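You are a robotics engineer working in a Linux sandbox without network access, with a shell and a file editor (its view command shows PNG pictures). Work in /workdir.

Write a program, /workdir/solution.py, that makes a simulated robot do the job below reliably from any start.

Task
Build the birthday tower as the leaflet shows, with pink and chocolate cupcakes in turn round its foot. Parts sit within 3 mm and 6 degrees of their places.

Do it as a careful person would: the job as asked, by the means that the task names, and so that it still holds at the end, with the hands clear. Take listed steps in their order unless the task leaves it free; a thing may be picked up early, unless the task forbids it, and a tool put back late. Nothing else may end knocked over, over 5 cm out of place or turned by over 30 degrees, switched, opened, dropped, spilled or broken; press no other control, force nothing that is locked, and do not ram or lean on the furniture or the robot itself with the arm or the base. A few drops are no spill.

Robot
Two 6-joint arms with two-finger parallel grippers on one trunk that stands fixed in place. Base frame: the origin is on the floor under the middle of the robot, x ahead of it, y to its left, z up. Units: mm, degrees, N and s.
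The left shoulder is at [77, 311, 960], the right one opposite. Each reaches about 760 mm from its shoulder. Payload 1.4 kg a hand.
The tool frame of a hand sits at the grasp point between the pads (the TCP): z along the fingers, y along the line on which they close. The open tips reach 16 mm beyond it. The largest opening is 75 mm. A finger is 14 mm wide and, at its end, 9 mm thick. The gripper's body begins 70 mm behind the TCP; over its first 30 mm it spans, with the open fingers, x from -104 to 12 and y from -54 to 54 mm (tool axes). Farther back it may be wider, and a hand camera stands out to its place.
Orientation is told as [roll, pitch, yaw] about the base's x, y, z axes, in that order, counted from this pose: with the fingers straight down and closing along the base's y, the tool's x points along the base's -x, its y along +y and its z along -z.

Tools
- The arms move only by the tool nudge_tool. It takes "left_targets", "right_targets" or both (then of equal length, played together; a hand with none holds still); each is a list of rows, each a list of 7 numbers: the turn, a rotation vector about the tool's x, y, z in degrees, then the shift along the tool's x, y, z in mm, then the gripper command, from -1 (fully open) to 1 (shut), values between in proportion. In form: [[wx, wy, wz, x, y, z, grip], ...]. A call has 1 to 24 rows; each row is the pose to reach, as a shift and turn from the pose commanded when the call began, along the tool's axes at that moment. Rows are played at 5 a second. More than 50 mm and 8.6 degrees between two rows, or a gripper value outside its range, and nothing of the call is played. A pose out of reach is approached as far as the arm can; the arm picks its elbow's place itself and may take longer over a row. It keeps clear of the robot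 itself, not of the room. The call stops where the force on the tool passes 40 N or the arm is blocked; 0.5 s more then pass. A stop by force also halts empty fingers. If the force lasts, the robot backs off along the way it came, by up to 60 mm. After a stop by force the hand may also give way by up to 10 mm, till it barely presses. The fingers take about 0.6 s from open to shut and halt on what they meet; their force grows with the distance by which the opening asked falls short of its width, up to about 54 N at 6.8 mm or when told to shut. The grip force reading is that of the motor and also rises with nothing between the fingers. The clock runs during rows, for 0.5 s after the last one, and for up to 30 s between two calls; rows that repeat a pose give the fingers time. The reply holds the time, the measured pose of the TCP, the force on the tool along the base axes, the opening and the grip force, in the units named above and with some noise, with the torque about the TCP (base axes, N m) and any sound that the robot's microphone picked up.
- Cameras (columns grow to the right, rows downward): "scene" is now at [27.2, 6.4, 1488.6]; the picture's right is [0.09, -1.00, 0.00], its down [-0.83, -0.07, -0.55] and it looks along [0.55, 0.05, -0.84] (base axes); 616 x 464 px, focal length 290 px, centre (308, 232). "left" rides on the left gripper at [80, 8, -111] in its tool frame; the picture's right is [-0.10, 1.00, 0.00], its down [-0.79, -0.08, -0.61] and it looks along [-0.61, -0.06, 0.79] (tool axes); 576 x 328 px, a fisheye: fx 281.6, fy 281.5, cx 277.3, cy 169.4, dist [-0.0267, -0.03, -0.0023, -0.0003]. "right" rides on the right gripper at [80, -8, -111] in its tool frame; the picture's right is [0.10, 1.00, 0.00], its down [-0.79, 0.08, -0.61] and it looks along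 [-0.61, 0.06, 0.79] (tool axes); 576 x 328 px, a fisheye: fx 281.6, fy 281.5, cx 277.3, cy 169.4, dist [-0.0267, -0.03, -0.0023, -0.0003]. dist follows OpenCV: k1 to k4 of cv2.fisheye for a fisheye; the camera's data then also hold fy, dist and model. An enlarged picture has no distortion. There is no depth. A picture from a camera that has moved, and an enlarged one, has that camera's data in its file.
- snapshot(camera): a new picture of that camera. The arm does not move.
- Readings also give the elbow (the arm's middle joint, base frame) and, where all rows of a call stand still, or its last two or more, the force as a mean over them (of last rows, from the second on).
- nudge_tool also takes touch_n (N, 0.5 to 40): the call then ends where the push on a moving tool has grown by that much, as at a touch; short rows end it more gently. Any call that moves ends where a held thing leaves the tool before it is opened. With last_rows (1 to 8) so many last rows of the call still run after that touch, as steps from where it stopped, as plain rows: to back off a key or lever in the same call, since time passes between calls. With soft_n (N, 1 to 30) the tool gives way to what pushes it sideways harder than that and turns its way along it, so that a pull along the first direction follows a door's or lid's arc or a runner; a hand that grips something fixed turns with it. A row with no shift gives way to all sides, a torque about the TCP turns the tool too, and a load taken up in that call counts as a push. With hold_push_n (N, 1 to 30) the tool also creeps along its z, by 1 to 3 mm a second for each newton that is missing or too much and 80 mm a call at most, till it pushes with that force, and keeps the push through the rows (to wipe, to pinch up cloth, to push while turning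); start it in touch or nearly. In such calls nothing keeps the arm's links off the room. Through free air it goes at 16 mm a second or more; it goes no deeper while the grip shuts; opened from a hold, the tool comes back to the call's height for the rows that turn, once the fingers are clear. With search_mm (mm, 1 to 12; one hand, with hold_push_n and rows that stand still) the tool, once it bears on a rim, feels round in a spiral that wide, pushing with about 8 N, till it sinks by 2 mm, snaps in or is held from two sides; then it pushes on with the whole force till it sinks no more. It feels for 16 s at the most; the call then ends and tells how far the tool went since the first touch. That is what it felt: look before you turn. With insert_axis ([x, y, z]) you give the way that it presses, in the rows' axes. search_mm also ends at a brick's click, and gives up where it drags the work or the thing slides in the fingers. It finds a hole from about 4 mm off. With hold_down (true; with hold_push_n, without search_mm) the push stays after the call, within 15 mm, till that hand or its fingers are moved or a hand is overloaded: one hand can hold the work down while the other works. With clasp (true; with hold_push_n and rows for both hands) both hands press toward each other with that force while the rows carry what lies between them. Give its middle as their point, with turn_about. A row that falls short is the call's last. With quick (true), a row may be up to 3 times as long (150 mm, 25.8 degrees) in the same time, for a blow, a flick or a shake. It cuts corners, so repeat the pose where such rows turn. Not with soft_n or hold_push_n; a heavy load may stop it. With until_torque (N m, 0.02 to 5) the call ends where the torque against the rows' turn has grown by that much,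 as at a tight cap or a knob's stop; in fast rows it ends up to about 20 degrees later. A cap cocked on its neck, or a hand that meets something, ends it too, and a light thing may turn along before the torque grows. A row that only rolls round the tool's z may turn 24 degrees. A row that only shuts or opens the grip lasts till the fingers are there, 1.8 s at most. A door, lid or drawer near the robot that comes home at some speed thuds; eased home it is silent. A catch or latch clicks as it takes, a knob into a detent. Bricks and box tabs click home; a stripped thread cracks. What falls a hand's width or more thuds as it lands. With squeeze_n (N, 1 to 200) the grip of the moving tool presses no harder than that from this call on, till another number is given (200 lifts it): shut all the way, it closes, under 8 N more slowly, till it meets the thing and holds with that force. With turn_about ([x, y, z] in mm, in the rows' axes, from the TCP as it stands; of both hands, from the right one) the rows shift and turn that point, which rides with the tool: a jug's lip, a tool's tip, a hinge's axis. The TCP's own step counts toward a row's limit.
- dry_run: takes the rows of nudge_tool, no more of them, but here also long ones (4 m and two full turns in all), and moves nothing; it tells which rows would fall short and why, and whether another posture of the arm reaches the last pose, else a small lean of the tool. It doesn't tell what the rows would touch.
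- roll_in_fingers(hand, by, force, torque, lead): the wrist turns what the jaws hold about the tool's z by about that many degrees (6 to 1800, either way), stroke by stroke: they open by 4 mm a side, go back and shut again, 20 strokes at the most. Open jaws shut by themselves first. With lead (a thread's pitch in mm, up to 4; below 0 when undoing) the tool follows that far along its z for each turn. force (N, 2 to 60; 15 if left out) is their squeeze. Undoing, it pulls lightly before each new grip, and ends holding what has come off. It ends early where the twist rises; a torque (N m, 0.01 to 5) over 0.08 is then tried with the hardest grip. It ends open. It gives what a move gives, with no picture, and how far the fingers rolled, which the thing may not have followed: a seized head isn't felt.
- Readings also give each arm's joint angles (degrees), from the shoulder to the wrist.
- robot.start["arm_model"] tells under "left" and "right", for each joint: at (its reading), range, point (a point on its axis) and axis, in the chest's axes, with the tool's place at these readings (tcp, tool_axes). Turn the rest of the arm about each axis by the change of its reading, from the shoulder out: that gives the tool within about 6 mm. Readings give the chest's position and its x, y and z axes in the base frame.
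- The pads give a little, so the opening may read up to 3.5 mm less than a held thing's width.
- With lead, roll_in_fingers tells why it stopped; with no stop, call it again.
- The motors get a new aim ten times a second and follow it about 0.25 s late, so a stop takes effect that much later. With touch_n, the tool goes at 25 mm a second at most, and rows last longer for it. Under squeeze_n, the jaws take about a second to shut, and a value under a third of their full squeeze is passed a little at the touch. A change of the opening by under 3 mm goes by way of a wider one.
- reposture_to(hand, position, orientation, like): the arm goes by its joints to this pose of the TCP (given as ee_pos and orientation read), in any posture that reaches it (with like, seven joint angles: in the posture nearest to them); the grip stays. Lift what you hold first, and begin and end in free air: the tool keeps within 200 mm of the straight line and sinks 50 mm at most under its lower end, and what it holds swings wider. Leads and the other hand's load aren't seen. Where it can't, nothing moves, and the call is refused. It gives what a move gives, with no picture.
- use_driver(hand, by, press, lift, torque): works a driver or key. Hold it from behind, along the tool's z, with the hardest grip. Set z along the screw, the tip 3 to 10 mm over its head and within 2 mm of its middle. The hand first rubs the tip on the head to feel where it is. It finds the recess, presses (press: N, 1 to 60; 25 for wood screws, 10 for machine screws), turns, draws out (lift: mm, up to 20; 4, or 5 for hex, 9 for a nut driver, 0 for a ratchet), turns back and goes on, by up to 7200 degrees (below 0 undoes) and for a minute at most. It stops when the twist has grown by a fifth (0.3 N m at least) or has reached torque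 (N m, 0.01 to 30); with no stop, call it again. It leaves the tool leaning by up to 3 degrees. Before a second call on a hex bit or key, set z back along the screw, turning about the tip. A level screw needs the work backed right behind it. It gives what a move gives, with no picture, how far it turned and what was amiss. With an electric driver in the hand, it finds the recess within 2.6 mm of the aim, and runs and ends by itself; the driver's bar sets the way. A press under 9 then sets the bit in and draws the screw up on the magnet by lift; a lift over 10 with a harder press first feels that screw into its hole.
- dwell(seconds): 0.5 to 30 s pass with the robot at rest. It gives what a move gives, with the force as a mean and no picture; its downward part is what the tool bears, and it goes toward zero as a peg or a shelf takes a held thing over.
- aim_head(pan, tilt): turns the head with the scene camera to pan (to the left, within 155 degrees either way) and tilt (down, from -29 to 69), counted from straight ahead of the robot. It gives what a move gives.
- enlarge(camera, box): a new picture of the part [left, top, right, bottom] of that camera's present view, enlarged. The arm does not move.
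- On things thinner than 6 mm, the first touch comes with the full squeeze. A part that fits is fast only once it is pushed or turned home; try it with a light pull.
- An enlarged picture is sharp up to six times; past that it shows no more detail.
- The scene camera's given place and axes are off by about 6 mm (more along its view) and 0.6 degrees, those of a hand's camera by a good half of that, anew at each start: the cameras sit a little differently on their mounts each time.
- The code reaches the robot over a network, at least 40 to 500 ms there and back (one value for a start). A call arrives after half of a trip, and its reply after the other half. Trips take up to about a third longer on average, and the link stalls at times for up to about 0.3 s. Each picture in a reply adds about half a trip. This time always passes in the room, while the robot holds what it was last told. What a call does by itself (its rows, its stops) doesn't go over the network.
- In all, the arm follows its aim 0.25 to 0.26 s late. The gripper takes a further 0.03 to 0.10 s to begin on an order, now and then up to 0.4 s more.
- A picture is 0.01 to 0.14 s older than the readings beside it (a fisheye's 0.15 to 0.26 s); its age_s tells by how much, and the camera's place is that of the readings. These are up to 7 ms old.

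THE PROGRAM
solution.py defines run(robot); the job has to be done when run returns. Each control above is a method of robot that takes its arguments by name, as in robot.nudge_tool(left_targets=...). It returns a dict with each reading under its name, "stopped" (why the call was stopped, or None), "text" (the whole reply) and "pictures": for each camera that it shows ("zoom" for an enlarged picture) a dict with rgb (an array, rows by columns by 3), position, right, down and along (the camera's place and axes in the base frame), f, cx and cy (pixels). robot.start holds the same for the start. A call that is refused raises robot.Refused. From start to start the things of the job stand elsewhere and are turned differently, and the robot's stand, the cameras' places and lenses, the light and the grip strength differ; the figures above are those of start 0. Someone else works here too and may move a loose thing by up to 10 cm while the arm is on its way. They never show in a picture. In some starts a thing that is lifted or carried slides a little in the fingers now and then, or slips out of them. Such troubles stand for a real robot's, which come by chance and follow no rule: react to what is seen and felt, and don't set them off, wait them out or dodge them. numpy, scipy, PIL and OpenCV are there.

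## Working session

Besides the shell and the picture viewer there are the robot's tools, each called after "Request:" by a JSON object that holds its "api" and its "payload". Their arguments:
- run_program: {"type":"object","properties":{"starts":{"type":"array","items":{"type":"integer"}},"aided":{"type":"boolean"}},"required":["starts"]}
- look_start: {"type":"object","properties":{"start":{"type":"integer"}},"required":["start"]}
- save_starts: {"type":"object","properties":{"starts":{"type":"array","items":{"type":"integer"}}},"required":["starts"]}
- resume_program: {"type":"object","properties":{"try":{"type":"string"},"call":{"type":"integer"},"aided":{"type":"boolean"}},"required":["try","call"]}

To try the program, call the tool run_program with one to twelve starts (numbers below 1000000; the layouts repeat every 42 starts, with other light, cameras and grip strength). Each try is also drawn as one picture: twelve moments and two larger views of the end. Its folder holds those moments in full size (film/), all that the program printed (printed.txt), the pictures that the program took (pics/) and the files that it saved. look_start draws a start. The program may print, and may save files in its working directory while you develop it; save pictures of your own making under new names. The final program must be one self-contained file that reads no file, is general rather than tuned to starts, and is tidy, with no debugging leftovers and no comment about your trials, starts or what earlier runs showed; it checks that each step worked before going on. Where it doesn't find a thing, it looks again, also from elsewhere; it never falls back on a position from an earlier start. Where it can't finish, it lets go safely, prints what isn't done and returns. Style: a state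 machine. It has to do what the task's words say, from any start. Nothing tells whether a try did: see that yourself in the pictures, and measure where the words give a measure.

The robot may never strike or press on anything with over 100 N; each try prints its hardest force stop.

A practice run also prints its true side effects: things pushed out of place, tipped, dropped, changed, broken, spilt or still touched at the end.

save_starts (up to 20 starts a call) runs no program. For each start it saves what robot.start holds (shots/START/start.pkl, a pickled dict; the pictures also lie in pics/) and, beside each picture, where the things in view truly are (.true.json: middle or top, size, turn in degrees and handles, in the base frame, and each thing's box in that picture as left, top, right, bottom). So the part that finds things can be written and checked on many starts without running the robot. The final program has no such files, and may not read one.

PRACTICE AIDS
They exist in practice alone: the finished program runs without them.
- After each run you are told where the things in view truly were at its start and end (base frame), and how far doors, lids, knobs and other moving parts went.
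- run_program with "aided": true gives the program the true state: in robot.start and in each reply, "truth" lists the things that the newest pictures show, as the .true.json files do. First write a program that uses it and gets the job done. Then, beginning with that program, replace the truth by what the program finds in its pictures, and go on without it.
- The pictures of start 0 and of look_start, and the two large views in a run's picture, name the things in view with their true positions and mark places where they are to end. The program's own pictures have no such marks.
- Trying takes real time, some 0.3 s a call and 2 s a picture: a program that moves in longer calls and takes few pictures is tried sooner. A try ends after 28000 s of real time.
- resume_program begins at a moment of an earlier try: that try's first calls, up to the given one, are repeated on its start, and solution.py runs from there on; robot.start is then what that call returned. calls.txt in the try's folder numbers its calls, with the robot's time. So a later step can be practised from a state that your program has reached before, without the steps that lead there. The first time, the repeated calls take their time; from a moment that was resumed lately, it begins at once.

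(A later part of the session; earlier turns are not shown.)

Request:
{"api": "run_program", "payload": {"starts": [13,14,15,16,17,18,19,2,1,5,9,10]}}

```text
start 13: the program ran to its end; ended at 1315 s after 513 calls; force stops 0; side effects: none; picture: runs/037_start13/film.png
truly, at the start (base frame, mm): blue tower stand middle [452.0, -115.0, 759.0], turned -95.0 degrees; pink cupcake middle [367.0, 233.0, 769.0], turned 0.0 degrees; chocolate cupcake middle [366.0, 155.0, 769.0], turned 47.0 degrees; pink cupcake middle [442.0, 155.0, 769.0], turned 94.0 degrees; chocolate cupcake middle [443.0, 233.0, 769.0], turned 141.0 degrees; pink cupcake middle [519.0, 233.0, 769.0], turned -172.0 degrees; chocolate cupcake middle [518.0, 155.0, 769.0], turned -125.0 degrees; pink cupcake middle [595.0, 259.0, 769.0], turned -42.0 degrees; chocolate cupcake middle [594.0, 154.0, 769.0], turned -31.0 degrees; gold pillar middle [387.0, -294.0, 809.0], turned -93.0 degrees; striped candle middle [337.0, -292.0, 786.0], turned -93.0 degrees; gold pillar middle [385.0, -342.0, 809.0], turned -93.0 degrees; striped candle middle [335.0, -340.0, 786.0], turned -93.0 degrees; gold pillar middle [382.0, -390.0, 809.0], turned -93.0 degrees; striped candle middle [332.0, -387.0, 786.0], turned -93.0 degrees; gold pillar middle [380.0, -438.0, 809.0], turned -93.0 degrees
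truly, at the end (base frame, mm): blue tower stand middle [436.0, -65.0, 759.0], turned -49.0 degrees; pink cupcake middle [362.0, -130.0, 787.0], turned 46.0 degrees; chocolate cupcake middle [534.0, -74.0, 787.0], turned -112.0 degrees; pink cupcake middle [372.0, 8.0, 787.0], turned 125.0 degrees; chocolate cupcake middle [428.0, -163.0, 787.0], turned -125.0 degrees; pink cupcake middle [502.0, -140.0, 787.0], turned -15.0 degrees; chocolate cupcake middle [339.0, -58.0, 787.0], turned -107.0 degrees; pink cupcake middle [511.0, -2.0, 787.0], turned 127.0 degrees; chocolate cupcake middle [441.0, 34.0, 787.0], turned -111.0 degrees; gold pillar middle [439.0, -20.0, 809.0], turned 49.0 degrees; striped candle middle [336.0, -292.0, 786.0], turned -92.0 degrees; gold pillar middle [482.0, -68.0, 809.0], turned 36.0 degrees; striped candle middle [334.0, -340.0, 786.0], turned -92.0 degrees; gold pillar middle [391.0, -62.0, 809.0], turned 49.0 degrees; striped candle middle [332.0, -388.0, 786.0], turned -92.0 degrees; gold pillar middle [433.0, -110.0, 809.0], turned 8.0 degrees
Setback: the stand is not where it was.
Setback: the stand is not where it was.
Setback: the stand is not where it was.
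Setback: the stand is not where it was.
Setback: a cake is not to be seen.
Setback: a cake is not to be seen.
Setback: a cake is not to be seen.
Setback: a cake is not to be seen.
Setback: a cake is not to be seen.
Setback: a cake is not to be seen.
Setback: a cake is not to be seen.
Setback: a cake is not to be seen.
Setback: a cake is not to be seen.
Setback: a cake is not to be seen.
Setback: a cake is not to be seen.
Setback: a cake is not to be seen.
Not done: 1 of 1 (cake) not in place.
Not done: 4 of 4 (candle) not in place.

start 14: the program ran to its end; ended at 1147 s after 496 calls; force stops 0; side effects: none; picture: runs/037_start14/film.png
truly, at the start (base frame, mm): blue tower stand middle [524.0, 103.0, 759.0], turned -88.0 degrees; pink cupcake middle [423.0, 407.0, 769.0], turned 8.0 degrees; chocolate cupcake middle [434.0, 330.0, 769.0], turned 55.0 degrees; pink cupcake middle [509.0, 341.0, 769.0], turned 102.0 degrees; chocolate cupcake middle [498.0, 418.0, 769.0], turned 149.0 degrees; pink cupcake middle [574.0, 429.0, 769.0], turned -164.0 degrees; chocolate cupcake middle [585.0, 352.0, 769.0], turned -117.0 degrees; pink cupcake middle [649.0, 440.0, 769.0], turned -70.0 degrees; chocolate cupcake middle [663.0, 349.0, 769.0], turned 64.0 degrees; gold pillar middle [469.0, -147.0, 809.0], turned -95.0 degrees; striped candle middle [419.0, -143.0, 786.0], turned -95.0 degrees; gold pillar middle [465.0, -195.0, 809.0], turned -95.0 degrees; striped candle middle [415.0, -191.0, 786.0], turned -95.0 degrees; gold pillar middle [461.0, -243.0, 809.0], turned -95.0 degrees; striped candle middle [412.0, -238.0, 786.0], turned -95.0 degrees; gold pillar middle [457.0, -290.0, 809.0], turned -95.0 degrees
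truly, at the end (base frame, mm): blue tower stand middle [499.0, 23.0, 759.0], turned -36.0 degrees; pink cupcake middle [440.0, -55.0, 787.0], turned -68.0 degrees; pink cupcake middle [420.0, 79.0, 787.0], turned 179.0 degrees; chocolate cupcake middle [513.0, -75.0, 787.0], turned -130.0 degrees; pink cupcake middle [580.0, -36.0, 787.0], turned -34.0 degrees; chocolate cupcake middle [404.0, 9.0, 787.0], turned -109.0 degrees; pink cupcake middle [559.0, 101.0, 787.0], turned 73.0 degrees; chocolate cupcake middle [484.0, 119.0, 787.0], turned 3.0 degrees; gold pillar middle [506.0, -21.0, 809.0], turned -28.0 degrees; striped candle middle [472.0, 20.0, 948.0], turned -82.0 degrees; gold pillar middle [455.0, 16.0, 809.0], turned -46.0 degrees; striped candle middle [505.0, -4.0, 948.0], turned -78.0 degrees; gold pillar middle [544.0, 30.0, 809.0], turned -33.0 degrees; striped candle middle [496.0, 52.0, 948.0], turned -66.0 degrees; gold pillar middle [493.0, 68.0, 809.0], turned -20.0 degrees; striped candle middle [529.0, 28.0, 948.0], turned -59.0 degrees
The tower is built.

start 15: the program ran to its end; ended at 990 s after 486 calls; force stops 0; side effects: none; picture: runs/037_start15/film.png
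truly, at the start (base frame, mm): blue tower stand middle [529.0, 12.0, 759.0], turned -11.0 degrees; pink cupcake middle [407.0, 345.0, 769.0], turned 1.0 degrees; chocolate cupcake middle [385.0, 270.0, 769.0], turned 68.0 degrees; pink cupcake middle [484.0, 268.0, 769.0], turned 95.0 degrees; chocolate cupcake middle [483.0, 346.0, 769.0], turned 142.0 degrees; pink cupcake middle [559.0, 347.0, 769.0], turned -171.0 degrees; chocolate cupcake middle [560.0, 269.0, 769.0], turned -124.0 degrees; pink cupcake middle [635.0, 349.0, 769.0], turned -77.0 degrees; chocolate cupcake middle [636.0, 271.0, 769.0], turned -30.0 degrees; gold pillar middle [375.0, -217.0, 809.0], turned -91.0 degrees; striped candle middle [325.0, -217.0, 786.0], turned -91.0 degrees; gold pillar middle [374.0, -265.0, 809.0], turned -91.0 degrees; striped candle middle [324.0, -265.0, 786.0], turned -91.0 degrees; gold pillar middle [374.0, -313.0, 809.0], turned -91.0 degrees; striped candle middle [324.0, -313.0, 786.0], turned -91.0 degrees; gold pillar middle [373.0, -361.0, 809.0], turned -91.0 degrees
truly, at the end (base frame, mm): blue tower stand middle [434.0, -18.0, 759.0], turned 45.0 degrees; pink cupcake middle [364.0, -89.0, 787.0], turned -21.0 degrees; chocolate cupcake middle [532.0, -19.0, 787.0], turned -110.0 degrees; pink cupcake middle [364.0, 50.0, 787.0], turned 174.0 degrees; chocolate cupcake middle [433.0, -116.0, 787.0], turned -138.0 degrees; pink cupcake middle [502.0, -86.0, 787.0], turned -40.0 degrees; chocolate cupcake middle [335.0, -17.0, 787.0], turned -116.0 degrees; pink cupcake middle [503.0, 51.0, 787.0], turned 72.0 degrees; chocolate cupcake middle [431.0, 82.0, 787.0], turned -116.0 degrees; gold pillar middle [434.0, -63.0, 809.0], turned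 -22.0 degrees; striped candle middle [463.0, -17.0, 948.0], turned -73.0 degrees; gold pillar middle [388.0, -18.0, 809.0], turned -50.0 degrees; striped candle middle [435.0, -46.0, 948.0], turned -73.0 degrees; gold pillar middle [479.0, -17.0, 809.0], turned -64.0 degrees; striped candle middle [406.0, -17.0, 948.0], turned -33.0 degrees; gold pillar middle [433.0, 28.0, 809.0], turned -56.0 degrees
The tower is built.

start 16: the program ran to its end; ended at 1183 s after 486 calls; force stops 0; side effects: none; picture: runs/037_start16/film.png
truly, at the start (base frame, mm): blue tower stand middle [503.0, -110.0, 759.0], turned 86.0 degrees; pink cupcake middle [410.0, 199.0, 769.0], turned 0.0 degrees; chocolate cupcake middle [410.0, 121.0, 769.0], turned 47.0 degrees; pink cupcake middle [486.0, 121.0, 769.0], turned 94.0 degrees; chocolate cupcake middle [486.0, 199.0, 769.0], turned 141.0 degrees; pink cupcake middle [562.0, 199.0, 769.0], turned -172.0 degrees; chocolate cupcake middle [559.0, 95.0, 769.0], turned -51.0 degrees; pink cupcake middle [638.0, 199.0, 769.0], turned -78.0 degrees; chocolate cupcake middle [638.0, 121.0, 769.0], turned -31.0 degrees; gold pillar middle [451.0, -332.0, 809.0], turned -93.0 degrees; striped candle middle [401.0, -329.0, 786.0], turned -93.0 degrees; gold pillar middle [449.0, -380.0, 809.0], turned -93.0 degrees; striped candle middle [399.0, -377.0, 786.0], turned -93.0 degrees; gold pillar middle [446.0, -428.0, 809.0], turned -93.0 degrees; striped candle middle [396.0, -425.0, 786.0], turned -93.0 degrees; gold pillar middle [444.0, -476.0, 809.0], turned -93.0 degrees
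truly, at the end (base frame, mm): blue tower stand middle [470.0, -110.0, 759.0], turned 122.0 degrees; pink cupcake middle [388.0, -162.0, 787.0], turned -6.0 degrees; chocolate cupcake middle [565.0, -134.0, 787.0], turned -118.0 degrees; pink cupcake middle [420.0, -27.0, 787.0], turned 116.0 degrees; chocolate cupcake middle [446.0, -205.0, 787.0], turned -128.0 degrees; pink cupcake middle [522.0, -194.0, 787.0], turned -28.0 degrees; chocolate cupcake middle [376.0, -86.0, 787.0], turned -42.0 degrees; pink cupcake middle [555.0, -59.0, 787.0], turned 91.0 degrees; chocolate cupcake middle [493.0, -16.0, 787.0], turned -106.0 degrees; gold pillar middle [481.0, -65.0, 809.0], turned 33.0 degrees; striped candle middle [444.0, -103.0, 948.0], turned -63.0 degrees; gold pillar middle [515.0, -120.0, 809.0], turned 18.0 degrees; striped candle middle [465.0, -137.0, 948.0], turned -61.0 degrees; gold pillar middle [427.0, -99.0, 809.0], turned 28.0 degrees; striped candle middle [499.0, -116.0, 948.0], turned -52.0 degrees; gold pillar middle [460.0, -153.0, 809.0], turned -15.0 degrees
The tower is built.

start 17: the program ran to its end; ended at 1474 s after 597 calls; force stops 0; side effects: none; picture: runs/037_start17/film.png
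truly, at the start (base frame, mm): blue tower stand middle [540.0, -2.0, 759.0], turned -92.0 degrees; pink cupcake middle [415.0, 317.0, 769.0], turned 82.0 degrees; chocolate cupcake middle [427.0, 222.0, 769.0], turned -116.0 degrees; pink cupcake middle [511.0, 245.0, 769.0], turned 92.0 degrees; chocolate cupcake middle [517.0, 344.0, 769.0], turned -153.0 degrees; pink cupcake middle [590.0, 320.0, 769.0], turned -174.0 degrees; chocolate cupcake middle [587.0, 242.0, 769.0], turned -127.0 degrees; pink cupcake middle [665.0, 318.0, 769.0], turned -80.0 degrees; chocolate cupcake middle [663.0, 240.0, 769.0], turned -33.0 degrees; gold pillar middle [431.0, -223.0, 809.0], turned -93.0 degrees; striped candle middle [381.0, -220.0, 786.0], turned -93.0 degrees; gold pillar middle [428.0, -270.0, 809.0], turned -93.0 degrees; striped candle middle [378.0, -268.0, 786.0], turned -93.0 degrees; gold pillar middle [426.0, -318.0, 809.0], turned -93.0 degrees; striped candle middle [376.0, -316.0, 786.0], turned -93.0 degrees; gold pillar middle [424.0, -366.0, 809.0], turned -93.0 degrees
truly, at the end (base frame, mm): blue tower stand middle [468.0, -3.0, 759.0], turned 30.0 degrees; pink cupcake middle [515.0, -89.0, 787.0], turned 88.0 degrees; chocolate cupcake middle [495.0, 91.0, 787.0], turned 149.0 degrees; pink cupcake middle [384.0, -51.0, 787.0], turned -130.0 degrees; chocolate cupcake middle [562.0, -30.0, 787.0], turned 5.0 degrees; pink cupcake middle [554.0, 45.0, 787.0], turned 50.0 degrees; chocolate cupcake middle [440.0, -99.0, 787.0], turned -47.0 degrees; pink cupcake middle [420.0, 83.0, 787.0], turned 155.0 degrees; chocolate cupcake middle [373.0, 22.0, 787.0], turned -51.0 degrees; gold pillar middle [511.0, -15.0, 809.0], turned 48.0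 degrees; striped candle middle [381.0, -220.0, 786.0], turned -93.0 degrees; gold pillar middle [456.0, -46.0, 809.0], turned 19.0 degrees; striped candle middle [378.0, -268.0, 786.0], turned -93.0 degrees; gold pillar middle [480.0, 40.0, 809.0], turned 4.0 degrees; striped candle middle [376.0, -316.0, 786.0], turned -93.0 degrees; gold pillar middle [424.0, 9.0, 809.0], turned 26.0 degrees
Setback: the stand is not where it was.
Setback: the right arm finds no clear way.
Setback: the right arm finds no clear way.
Setback: the right arm finds no clear way.
Setback: the right arm finds no clear way.
Setback: the right arm finds no clear way.
Setback: the right arm finds no clear way.
Setback: the right arm finds no clear way.
Setback: the right arm finds no clear way.
Setback: the right arm finds no clear way.
Setback: the right arm finds no clear way.
Setback: the right arm finds no clear way.
Setback: the right arm finds no clear way.
Setback: the right arm finds no clear way.
Setback: the right arm finds no clear way.
Setback: the right arm finds no clear way.
Setback: the right arm finds no clear way.
Setback: the right arm finds no clear way.
Not done: 1 of 1 (cake) not in place.
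Not done: 4 of 4 (candle) not in place.

start 18: the program did not end by itself; ended at 463 s after 254 calls; force stops 0; side effects: none; picture: runs/037_start18/film.png
truly, at the start (base frame, mm): blue tower stand middle [527.0, -52.0, 759.0], turned -8.0 degrees; pink cupcake middle [389.0, 281.0, 769.0], turned -4.0 degrees; chocolate cupcake middle [383.0, 203.0, 769.0], turned 43.0 degrees; pink cupcake middle [459.0, 197.0, 769.0], turned 90.0 degrees; chocolate cupcake middle [465.0, 275.0, 769.0], turned 137.0 degrees; pink cupcake middle [541.0, 269.0, 769.0], turned -176.0 degrees; chocolate cupcake middle [524.0, 189.0, 769.0], turned 68.0 degrees; pink cupcake middle [616.0, 264.0, 769.0], turned -82.0 degrees; chocolate cupcake middle [610.0, 186.0, 769.0], turned -35.0 degrees; gold pillar middle [419.0, -260.0, 809.0], turned -99.0 degrees; striped candle middle [369.0, -252.0, 786.0], turned -99.0 degrees; gold pillar middle [411.0, -307.0, 809.0], turned -99.0 degrees; striped candle middle [362.0, -299.0, 786.0], turned -99.0 degrees; gold pillar middle [404.0, -355.0, 809.0], turned -99.0 degrees; striped candle middle [354.0, -347.0, 786.0], turned -99.0 degrees; gold pillar middle [396.0, -402.0, 809.0], turned -99.0 degrees
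truly, at the end (base frame, mm): blue tower stand middle [455.0, -7.0, 759.0], turned -169.0 degrees; pink cupcake middle [552.0, 10.0, 787.0], turned 85.0 degrees; chocolate cupcake middle [383.0, 203.0, 769.0], turned 43.0 degrees; pink cupcake middle [473.0, -104.0, 787.0], turned -38.0 degrees; chocolate cupcake middle [465.0, 275.0, 769.0], turned 137.0 degrees; pink cupcake middle [436.0, 91.0, 787.0], turned 133.0 degrees; chocolate cupcake middle [524.0, 189.0, 769.0], turned 68.0 degrees; pink cupcake middle [357.0, -25.0, 787.0], turned -140.0 degrees; chocolate cupcake middle [610.0, 186.0, 769.0], turned -35.0 degrees; gold pillar middle [480.0, 31.0, 809.0], turned 130.0 degrees; striped candle middle [370.0, -253.0, 786.0], turned -98.0 degrees; gold pillar middle [492.0, -32.0, 809.0], turned 92.0 degrees; striped candle middle [362.0, -301.0, 786.0], turned -98.0 degrees; gold pillar middle [417.0, 18.0, 809.0], turned 85.0 degrees; striped candle middle [355.0, -348.0, 786.0], turned -99.0 degrees; gold pillar middle [429.0, -45.0, 809.0], turned 84.0 degrees

start 19: the program did not end by itself; ended at 495 s after 274 calls; force stops 0; side effects: none; picture: runs/037_start19/film.png
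truly, at the start (base frame, mm): blue tower stand middle [410.0, -48.0, 759.0], turned -15.0 degrees; pink cupcake middle [388.0, 278.0, 769.0], turned 31.0 degrees; chocolate cupcake middle [410.0, 196.0, 769.0], turned 48.0 degrees; pink cupcake middle [486.0, 198.0, 769.0], turned 95.0 degrees; chocolate cupcake middle [481.0, 302.0, 769.0], turned -162.0 degrees; pink cupcake middle [560.0, 277.0, 769.0], turned -171.0 degrees; chocolate cupcake middle [562.0, 199.0, 769.0], turned -124.0 degrees; pink cupcake middle [636.0, 278.0, 769.0], turned -77.0 degrees; chocolate cupcake middle [638.0, 200.0, 769.0], turned -30.0 degrees; gold pillar middle [426.0, -259.0, 809.0], turned -102.0 degrees; striped candle middle [378.0, -249.0, 786.0], turned -102.0 degrees; gold pillar middle [417.0, -306.0, 809.0], turned -102.0 degrees; striped candle middle [368.0, -296.0, 786.0], turned -102.0 degrees; gold pillar middle [407.0, -353.0, 809.0], turned -102.0 degrees; striped candle middle [358.0, -343.0, 786.0], turned -102.0 degrees; gold pillar middle [397.0, -400.0, 809.0], turned -102.0 degrees
truly, at the end (base frame, mm): blue tower stand middle [435.0, -12.0, 759.0], turned -178.0 degrees; pink cupcake middle [532.0, -10.0, 787.0], turned -162.0 degrees; chocolate cupcake middle [410.0, 196.0, 769.0], turned 48.0 degrees; pink cupcake middle [439.0, -109.0, 787.0], turned 140.0 degrees; chocolate cupcake middle [481.0, 302.0, 769.0], turned -162.0 degrees; pink cupcake middle [336.0, -16.0, 787.0], turned -108.0 degrees; chocolate cupcake middle [562.0, 199.0, 769.0], turned -124.0 degrees; pink cupcake middle [429.0, 85.0, 787.0], turned -115.0 degrees; chocolate cupcake middle [638.0, 200.0, 769.0], turned -30.0 degrees; gold pillar middle [466.0, 20.0, 809.0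], turned 124.0 degrees; striped candle middle [378.0, -249.0, 786.0], turned -102.0 degrees; gold pillar middle [401.0, 18.0, 809.0], turned 79.0 degrees; striped candle middle [368.0, -296.0, 786.0], turned -102.0 degrees; gold pillar middle [467.0, -43.0, 809.0], turned 85.0 degrees; striped candle middle [359.0, -343.0, 786.0], turned -102.0 degrees; gold pillar middle [403.0, -45.0, 809.0], turned 90.0 degrees
Setback: the stand is not where it was.

start 2: the program ran to its end; ended at 1530 s after 741 calls; force stops 0; side effects: none; picture: runs/037_start2/film.png
truly, at the start (base frame, mm): blue tower stand middle [477.0, 53.0, 759.0], turned -81.0 degrees; pink cupcake middle [386.0, 426.0, 769.0], turned -89.0 degrees; chocolate cupcake middle [359.0, 305.0, 769.0], turned -14.0 degrees; pink cupcake middle [453.0, 322.0, 769.0], turned 91.0 degrees; chocolate cupcake middle [457.0, 400.0, 769.0], turned 138.0 degrees; pink cupcake middle [532.0, 397.0, 769.0], turned -175.0 degrees; chocolate cupcake middle [526.0, 294.0, 769.0], turned -136.0 degrees; pink cupcake middle [608.0, 393.0, 769.0], turned -81.0 degrees; chocolate cupcake middle [605.0, 315.0, 769.0], turned -34.0 degrees; gold pillar middle [404.0, -154.0, 809.0], turned -85.0 degrees; striped candle middle [354.0, -158.0, 786.0], turned -85.0 degrees; gold pillar middle [408.0, -202.0, 809.0], turned -85.0 degrees; striped candle middle [358.0, -206.0, 786.0], turned -85.0 degrees; gold pillar middle [412.0, -250.0, 809.0], turned -85.0 degrees; striped candle middle [362.0, -254.0, 786.0], turned -85.0 degrees; gold pillar middle [416.0, -298.0, 809.0], turned -85.0 degrees
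truly, at the end (base frame, mm): blue tower stand middle [443.0, 28.0, 759.0], turned -127.0 degrees; pink cupcake middle [501.0, 105.0, 787.0], turned -178.0 degrees; chocolate cupcake middle [457.0, -71.0, 787.0], turned 80.0 degrees; pink cupcake middle [365.0, 87.0, 787.0], turned -8.0 degrees; chocolate cupcake middle [541.0, 40.0, 787.0], turned -49.0 degrees; pink cupcake middle [521.0, -33.0, 787.0], turned -66.0 degrees; chocolate cupcake middle [428.0, 126.0, 787.0], turned 142.0 degrees; pink cupcake middle [385.0, -52.0, 787.0], turned 23.0 degrees; chocolate cupcake middle [605.0, 315.0, 769.0], turned -34.0 degrees; gold pillar middle [399.0, 21.0, 809.0], turned -123.0 degrees; striped candle middle [354.0, -159.0, 786.0], turned -85.0 degrees; gold pillar middle [437.0, 72.0, 809.0], turned -146.0 degrees; striped candle middle [358.0, -207.0, 786.0], turned -85.0 degrees; gold pillar middle [450.0, -17.0, 809.0], turned -156.0 degrees; striped candle middle [362.0, -254.0, 786.0], turned -85.0 degrees; gold pillar middle [488.0, 34.0, 809.0], turned -164.0 degrees
Not done: 1 of 4 (chocolate cupcake) not in place.
Not done: 1 of 1 (cake) not in place.
Not done: 4 of 4 (candle) not in place.

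start 1: the program ran to its end; ended at 1007 s after 494 calls; force stops 0; side effects: none; picture: runs/037_start1/film.png
truly, at the start (base frame, mm): blue tower stand middle [373.0, -45.0, 759.0], turned -13.0 degrees; pink cupcake middle [317.0, 284.0, 769.0], turned -3.0 degrees; chocolate cupcake middle [313.0, 206.0, 769.0], turned 44.0 degrees; pink cupcake middle [389.0, 202.0, 769.0], turned 91.0 degrees; chocolate cupcake middle [393.0, 279.0, 769.0], turned 138.0 degrees; pink cupcake middle [469.0, 275.0, 769.0], turned -175.0 degrees; chocolate cupcake middle [459.0, 172.0, 769.0], turned -101.0 degrees; pink cupcake middle [549.0, 288.0, 769.0], turned 37.0 degrees; chocolate cupcake middle [541.0, 193.0, 769.0], turned -34.0 degrees; gold pillar middle [366.0, -261.0, 809.0], turned -100.0 degrees; striped candle middle [317.0, -252.0, 786.0], turned -100.0 degrees; gold pillar middle [358.0, -308.0, 809.0], turned -100.0 degrees; striped candle middle [309.0, -300.0, 786.0], turned -100.0 degrees; gold pillar middle [350.0, -355.0, 809.0], turned -100.0 degrees; striped candle middle [301.0, -347.0, 786.0], turned -100.0 degrees; gold pillar middle [342.0, -403.0, 809.0], turned -100.0 degrees
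truly, at the end (base frame, mm): blue tower stand middle [451.0, -11.0, 759.0], turned -95.0 degrees; pink cupcake middle [460.0, 87.0, 787.0], turned 180.0 degrees; chocolate cupcake middle [376.0, -75.0, 787.0], turned 116.0 degrees; pink cupcake middle [549.0, -20.0, 787.0], turned -136.0 degrees; chocolate cupcake middle [516.0, -86.0, 787.0], turned -92.0 degrees; pink cupcake middle [444.0, -109.0, 787.0], turned 30.0 degrees; chocolate cupcake middle [526.0, 51.0, 787.0], turned 132.0 degrees; pink cupcake middle [354.0, -4.0, 787.0], turned 151.0 degrees; chocolate cupcake middle [387.0, 65.0, 787.0], turned -72.0 degrees; gold pillar middle [422.0, 23.0, 809.0], turned -148.0 degrees; striped candle middle [470.0, -33.0, 948.0], turned -111.0 degrees; gold pillar middle [417.0, -41.0, 809.0], turned 173.0 degrees; striped candle middle [433.0, 10.0, 948.0], turned -15.0 degrees; gold pillar middle [486.0, 18.0, 809.0], turned -179.0 degrees; striped candle middle [430.0, -29.0, 948.0], turned -19.0 degrees; gold pillar middle [480.0, -46.0, 809.0], turned 172.0 degrees
The tower is built.

start 5: the program ran to its end; ended at 1078 s after 478 calls; force stops 0; side effects: none; picture: runs/037_start5/film.png
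truly, at the start (base frame, mm): blue tower stand middle [495.0, 41.0, 759.0], turned -85.0 degrees; pink cupcake middle [339.0, 331.0, 769.0], turned 0.0 degrees; chocolate cupcake middle [379.0, 263.0, 769.0], turned 59.0 degrees; pink cupcake middle [453.0, 280.0, 769.0], turned 106.0 degrees; chocolate cupcake middle [436.0, 356.0, 769.0], turned 153.0 degrees; pink cupcake middle [511.0, 372.0, 769.0], turned -160.0 degrees; chocolate cupcake middle [527.0, 296.0, 769.0], turned -113.0 degrees; pink cupcake middle [585.0, 388.0, 769.0], turned -66.0 degrees; chocolate cupcake middle [602.0, 312.0, 769.0], turned -19.0 degrees; gold pillar middle [428.0, -194.0, 809.0], turned -106.0 degrees; striped candle middle [380.0, -179.0, 786.0], turned -106.0 degrees; gold pillar middle [415.0, -240.0, 809.0], turned -106.0 degrees; striped candle middle [367.0, -226.0, 786.0], turned -106.0 degrees; gold pillar middle [401.0, -286.0, 809.0], turned -106.0 degrees; striped candle middle [353.0, -272.0, 786.0], turned -106.0 degrees; gold pillar middle [388.0, -332.0, 809.0], turned -106.0 degrees
truly, at the end (base frame, mm): blue tower stand middle [453.0, 6.0, 759.0], turned -123.0 degrees; pink cupcake middle [507.0, 90.0, 787.0], turned -8.0 degrees; chocolate cupcake middle [475.0, -90.0, 787.0], turned 166.0 degrees; pink cupcake middle [373.0, 60.0, 787.0], turned 20.0 degrees; chocolate cupcake middle [550.0, 27.0, 787.0], turned -27.0 degrees; pink cupcake middle [537.0, -48.0, 787.0], turned -25.0 degrees; chocolate cupcake middle [433.0, 104.0, 787.0], turned 175.0 degrees; pink cupcake middle [401.0, -75.0, 787.0], turned 98.0 degrees; chocolate cupcake middle [356.0, -12.0, 787.0], turned -12.0 degrees; gold pillar middle [409.0, -2.0, 809.0], turned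 -132.0 degrees; striped candle middle [426.0, 1.0, 948.0], turned -85.0 degrees; gold pillar middle [445.0, 51.0, 809.0], turned -142.0 degrees; striped candle middle [461.0, -21.0, 948.0], turned -87.0 degrees; gold pillar middle [463.0, -38.0, 809.0], turned -152.0 degrees; striped candle middle [449.0, 34.0, 948.0], turned -70.0 degrees; gold pillar middle [498.0, 15.0, 809.0], turned -147.0 degrees
The tower is built.

start 9: the program ran to its end; ended at 961 s after 354 calls; force stops 0; side effects: tw cupcake0 on the floor; tw cupcake0 broken; picture: runs/037_start9/film.png
truly, at the start (base frame, mm): blue tower stand middle [563.0, -50.0, 759.0], turned 8.0 degrees; pink cupcake middle [455.0, 315.0, 769.0], turned 79.0 degrees; chocolate cupcake middle [450.0, 226.0, 769.0], turned -31.0 degrees; pink cupcake middle [537.0, 208.0, 769.0], turned 86.0 degrees; chocolate cupcake middle [543.0, 305.0, 769.0], turned 78.0 degrees; pink cupcake middle [623.0, 298.0, 769.0], turned 82.0 degrees; chocolate cupcake middle [612.0, 198.0, 769.0], turned -133.0 degrees; pink cupcake middle [699.0, 264.0, 769.0], turned -86.0 degrees; chocolate cupcake middle [688.0, 187.0, 769.0], turned -39.0 degrees; gold pillar middle [499.0, -249.0, 809.0], turned -78.0 degrees; striped candle middle [450.0, -260.0, 786.0], turned -78.0 degrees; gold pillar middle [509.0, -296.0, 809.0], turned -78.0 degrees; striped candle middle [460.0, -307.0, 786.0], turned -78.0 degrees; gold pillar middle [519.0, -343.0, 809.0], turned -78.0 degrees; striped candle middle [470.0, -354.0, 786.0], turned -78.0 degrees; gold pillar middle [529.0, -390.0, 809.0], turned -78.0 degrees
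truly, at the end (base frame, mm): blue tower stand middle [553.0, 7.0, 759.0], turned -133.0 degrees; pink cupcake middle [270.0, -71.0, 20.0], turned -24.0 degrees; chocolate cupcake middle [450.0, 226.0, 769.0], turned -31.0 degrees; pink cupcake middle [621.0, 79.0, 787.0], turned -42.0 degrees; chocolate cupcake middle [543.0, 305.0, 769.0], turned 78.0 degrees; pink cupcake middle [625.0, -58.0, 787.0], turned -92.0 degrees; chocolate cupcake middle [528.0, 235.0, 769.0], turned -134.0 degrees; pink cupcake middle [481.0, 75.0, 787.0], turned -123.0 degrees; chocolate cupcake middle [688.0, 187.0, 769.0], turned -39.0 degrees; gold pillar middle [555.0, -38.0, 809.0], turned 180.0 degrees; striped candle middle [449.0, -260.0, 786.0], turned -78.0 degrees; gold pillar middle [507.0, 5.0, 809.0], turned -160.0 degrees; striped candle middle [459.0, -307.0, 786.0], turned -78.0 degrees; gold pillar middle [598.0, 8.0, 809.0], turned -137.0 degrees; striped candle middle [470.0, -354.0, 786.0], turned -78.0 degrees; gold pillar middle [552.0, 52.0, 809.0], turned -176.0 degrees
Setback: the pink cupcake slipped out.
Setback: a pink cupcake is not to be seen.
Setback: a pink cupcake is not to be seen.
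Setback: a pink cupcake is not to be seen.
Setback: a pink cupcake is not to be seen.
Setback: a pink cupcake is not to be seen.
Setback: a pink cupcake is not to be seen.
Setback: a pink cupcake is not to be seen.
Setback: a pink cupcake is not to be seen.
Setback: a pink cupcake is not to be seen.
Setback: a pink cupcake is not to be seen.
Setback: a pink cupcake is not to be seen.
Setback: a pink cupcake is not to be seen.
Setback: a pink cupcake is not to be seen.
Setback: a pink cupcake is not to be seen.
Setback: a pink cupcake is not to be seen.
Setback: a pink cupcake is not to be seen.
Setback: a pink cupcake is not to be seen.
Setback: a pink cupcake is not to be seen.
Not done: 1 of 4 (pink cupcake) not in place.
Not done: 4 of 4 (chocolate cupcake) not in place.
Not done: 1 of 1 (cake) not in place.
Not done: 4 of 4 (candle) not in place.

start 10: the program ran to its end; ended at 1116 s after 518 calls; force stops 0; side effects: none; picture: runs/037_start10/film.png
truly, at the start (base frame, mm): blue tower stand middle [482.0, 95.0, 759.0], turned 175.0 degrees; pink cupcake middle [396.0, 421.0, 769.0], turned 3.0 degrees; chocolate cupcake middle [386.0, 335.0, 769.0], turned -101.0 degrees; pink cupcake middle [476.0, 347.0, 769.0], turned 97.0 degrees; chocolate cupcake middle [472.0, 425.0, 769.0], turned 144.0 degrees; pink cupcake middle [548.0, 429.0, 769.0], turned -169.0 degrees; chocolate cupcake middle [552.0, 351.0, 769.0], turned -122.0 degrees; pink cupcake middle [624.0, 433.0, 769.0], turned -75.0 degrees; chocolate cupcake middle [628.0, 355.0, 769.0], turned -28.0 degrees; gold pillar middle [415.0, -129.0, 809.0], turned -103.0 degrees; striped candle middle [366.0, -117.0, 786.0], turned -103.0 degrees; gold pillar middle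 [403.0, -175.0, 809.0], turned -103.0 degrees; striped candle middle [355.0, -164.0, 786.0], turned -103.0 degrees; gold pillar middle [392.0, -222.0, 809.0], turned -103.0 degrees; striped candle middle [344.0, -210.0, 786.0], turned -103.0 degrees; gold pillar middle [381.0, -269.0, 809.0], turned -103.0 degrees
truly, at the end (base frame, mm): blue tower stand middle [431.0, 68.0, 759.0], turned -56.0 degrees; pink cupcake middle [484.0, -15.0, 787.0], turned 51.0 degrees; chocolate cupcake middle [451.0, 165.0, 787.0], turned 151.0 degrees; pink cupcake middle [350.0, 15.0, 787.0], turned -119.0 degrees; chocolate cupcake middle [527.0, 47.0, 787.0], turned -65.0 degrees; pink cupcake middle [514.0, 123.0, 787.0], turned 41.0 degrees; chocolate cupcake middle [410.0, -27.0, 787.0], turned -50.0 degrees; pink cupcake middle [378.0, 150.0, 787.0], turned 151.0 degrees; chocolate cupcake middle [335.0, 89.0, 787.0], turned -46.0 degrees; gold pillar middle [475.0, 60.0, 809.0], turned 39.0 degrees; striped candle middle [426.0, 42.0, 948.0], turned -89.0 degrees; gold pillar middle [422.0, 24.0, 809.0], turned 27.0 degrees; striped candle middle [404.0, 75.0, 948.0], turned -84.0 degrees; gold pillar middle [440.0, 113.0, 809.0], turned 18.0 degrees; striped candle middle [459.0, 64.0, 948.0], turned -79.0 degrees; gold pillar middle [386.0, 78.0, 809.0], turned 56.0 degrees
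The tower is built.
```

```bash
cd /workdir; ls; ls src runs | head -100; wc -l src/*.py
```

```text
__pycache__
dev.py
devlib.py
ed.py
fit0.py
fitm.py
geo.py
mk.sh
mont.py
old
pics
runs
shots
solution.py
src
start0
t1.py
t2.py
t3.py
tmp
runs:
001_start0
003_start0
004_start0
005_start1
005_start10
005_start13
005_start14
005_start16
005_start19
005_start2
005_start3
005_start5
005_start7
005_start8
005_start9
006_start2
006_start3
006_start5
007_start2
008_start2
009_start2
010_start2
011_start0
011_start11
011_start12
011_start15
011_start17
011_start18
011_start2
011_start4
011_start5
011_start6
011_start8
011_start9
012_start2
013_start2
014_start2
015_start2
016_start2
017_start2
017_start8
018_start2
019_start2
020_start0
020_start2
021_start2
022_start2
023_start2
024_start2
025_start2
026_start2
027_start2
028_start2
029_start0
029_start11
029_start4
029_start6
030_start2
031_start0
031_start1
031_start10
031_start11
031_start12
031_start3
031_start4
031_start5
031_start6
031_start7
031_start8
031_start9
032_start2
033_start12
034_start12
035_start12
036_start12
037_start1
037_start10
037_start13
037_start14
037_start15
037_start16
037_start17
037_start18
037_start19
037_start2
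037_start5
037_start9

src:
a_geom.py
b_view.py
base0.py
c_models.py
d_robot.py
e_find.py
f_space.py
g_job.py
x_cal.py
x_dev.py
   172 src/a_geom.py
   184 src/b_view.py
    74 src/base0.py
   244 src/c_models.py
   264 src/d_robot.py
    51 src/e_find.py
   252 src/f_space.py
   584 src/g_job.py
    18 src/x_cal.py
    76 src/x_dev.py
    60 src/x_exp1.py
    14 src/x_exp2.py
    42 src/x_fric.py
     6 src/x_skip.py
    12 src/x_t.py
  2053 total
```

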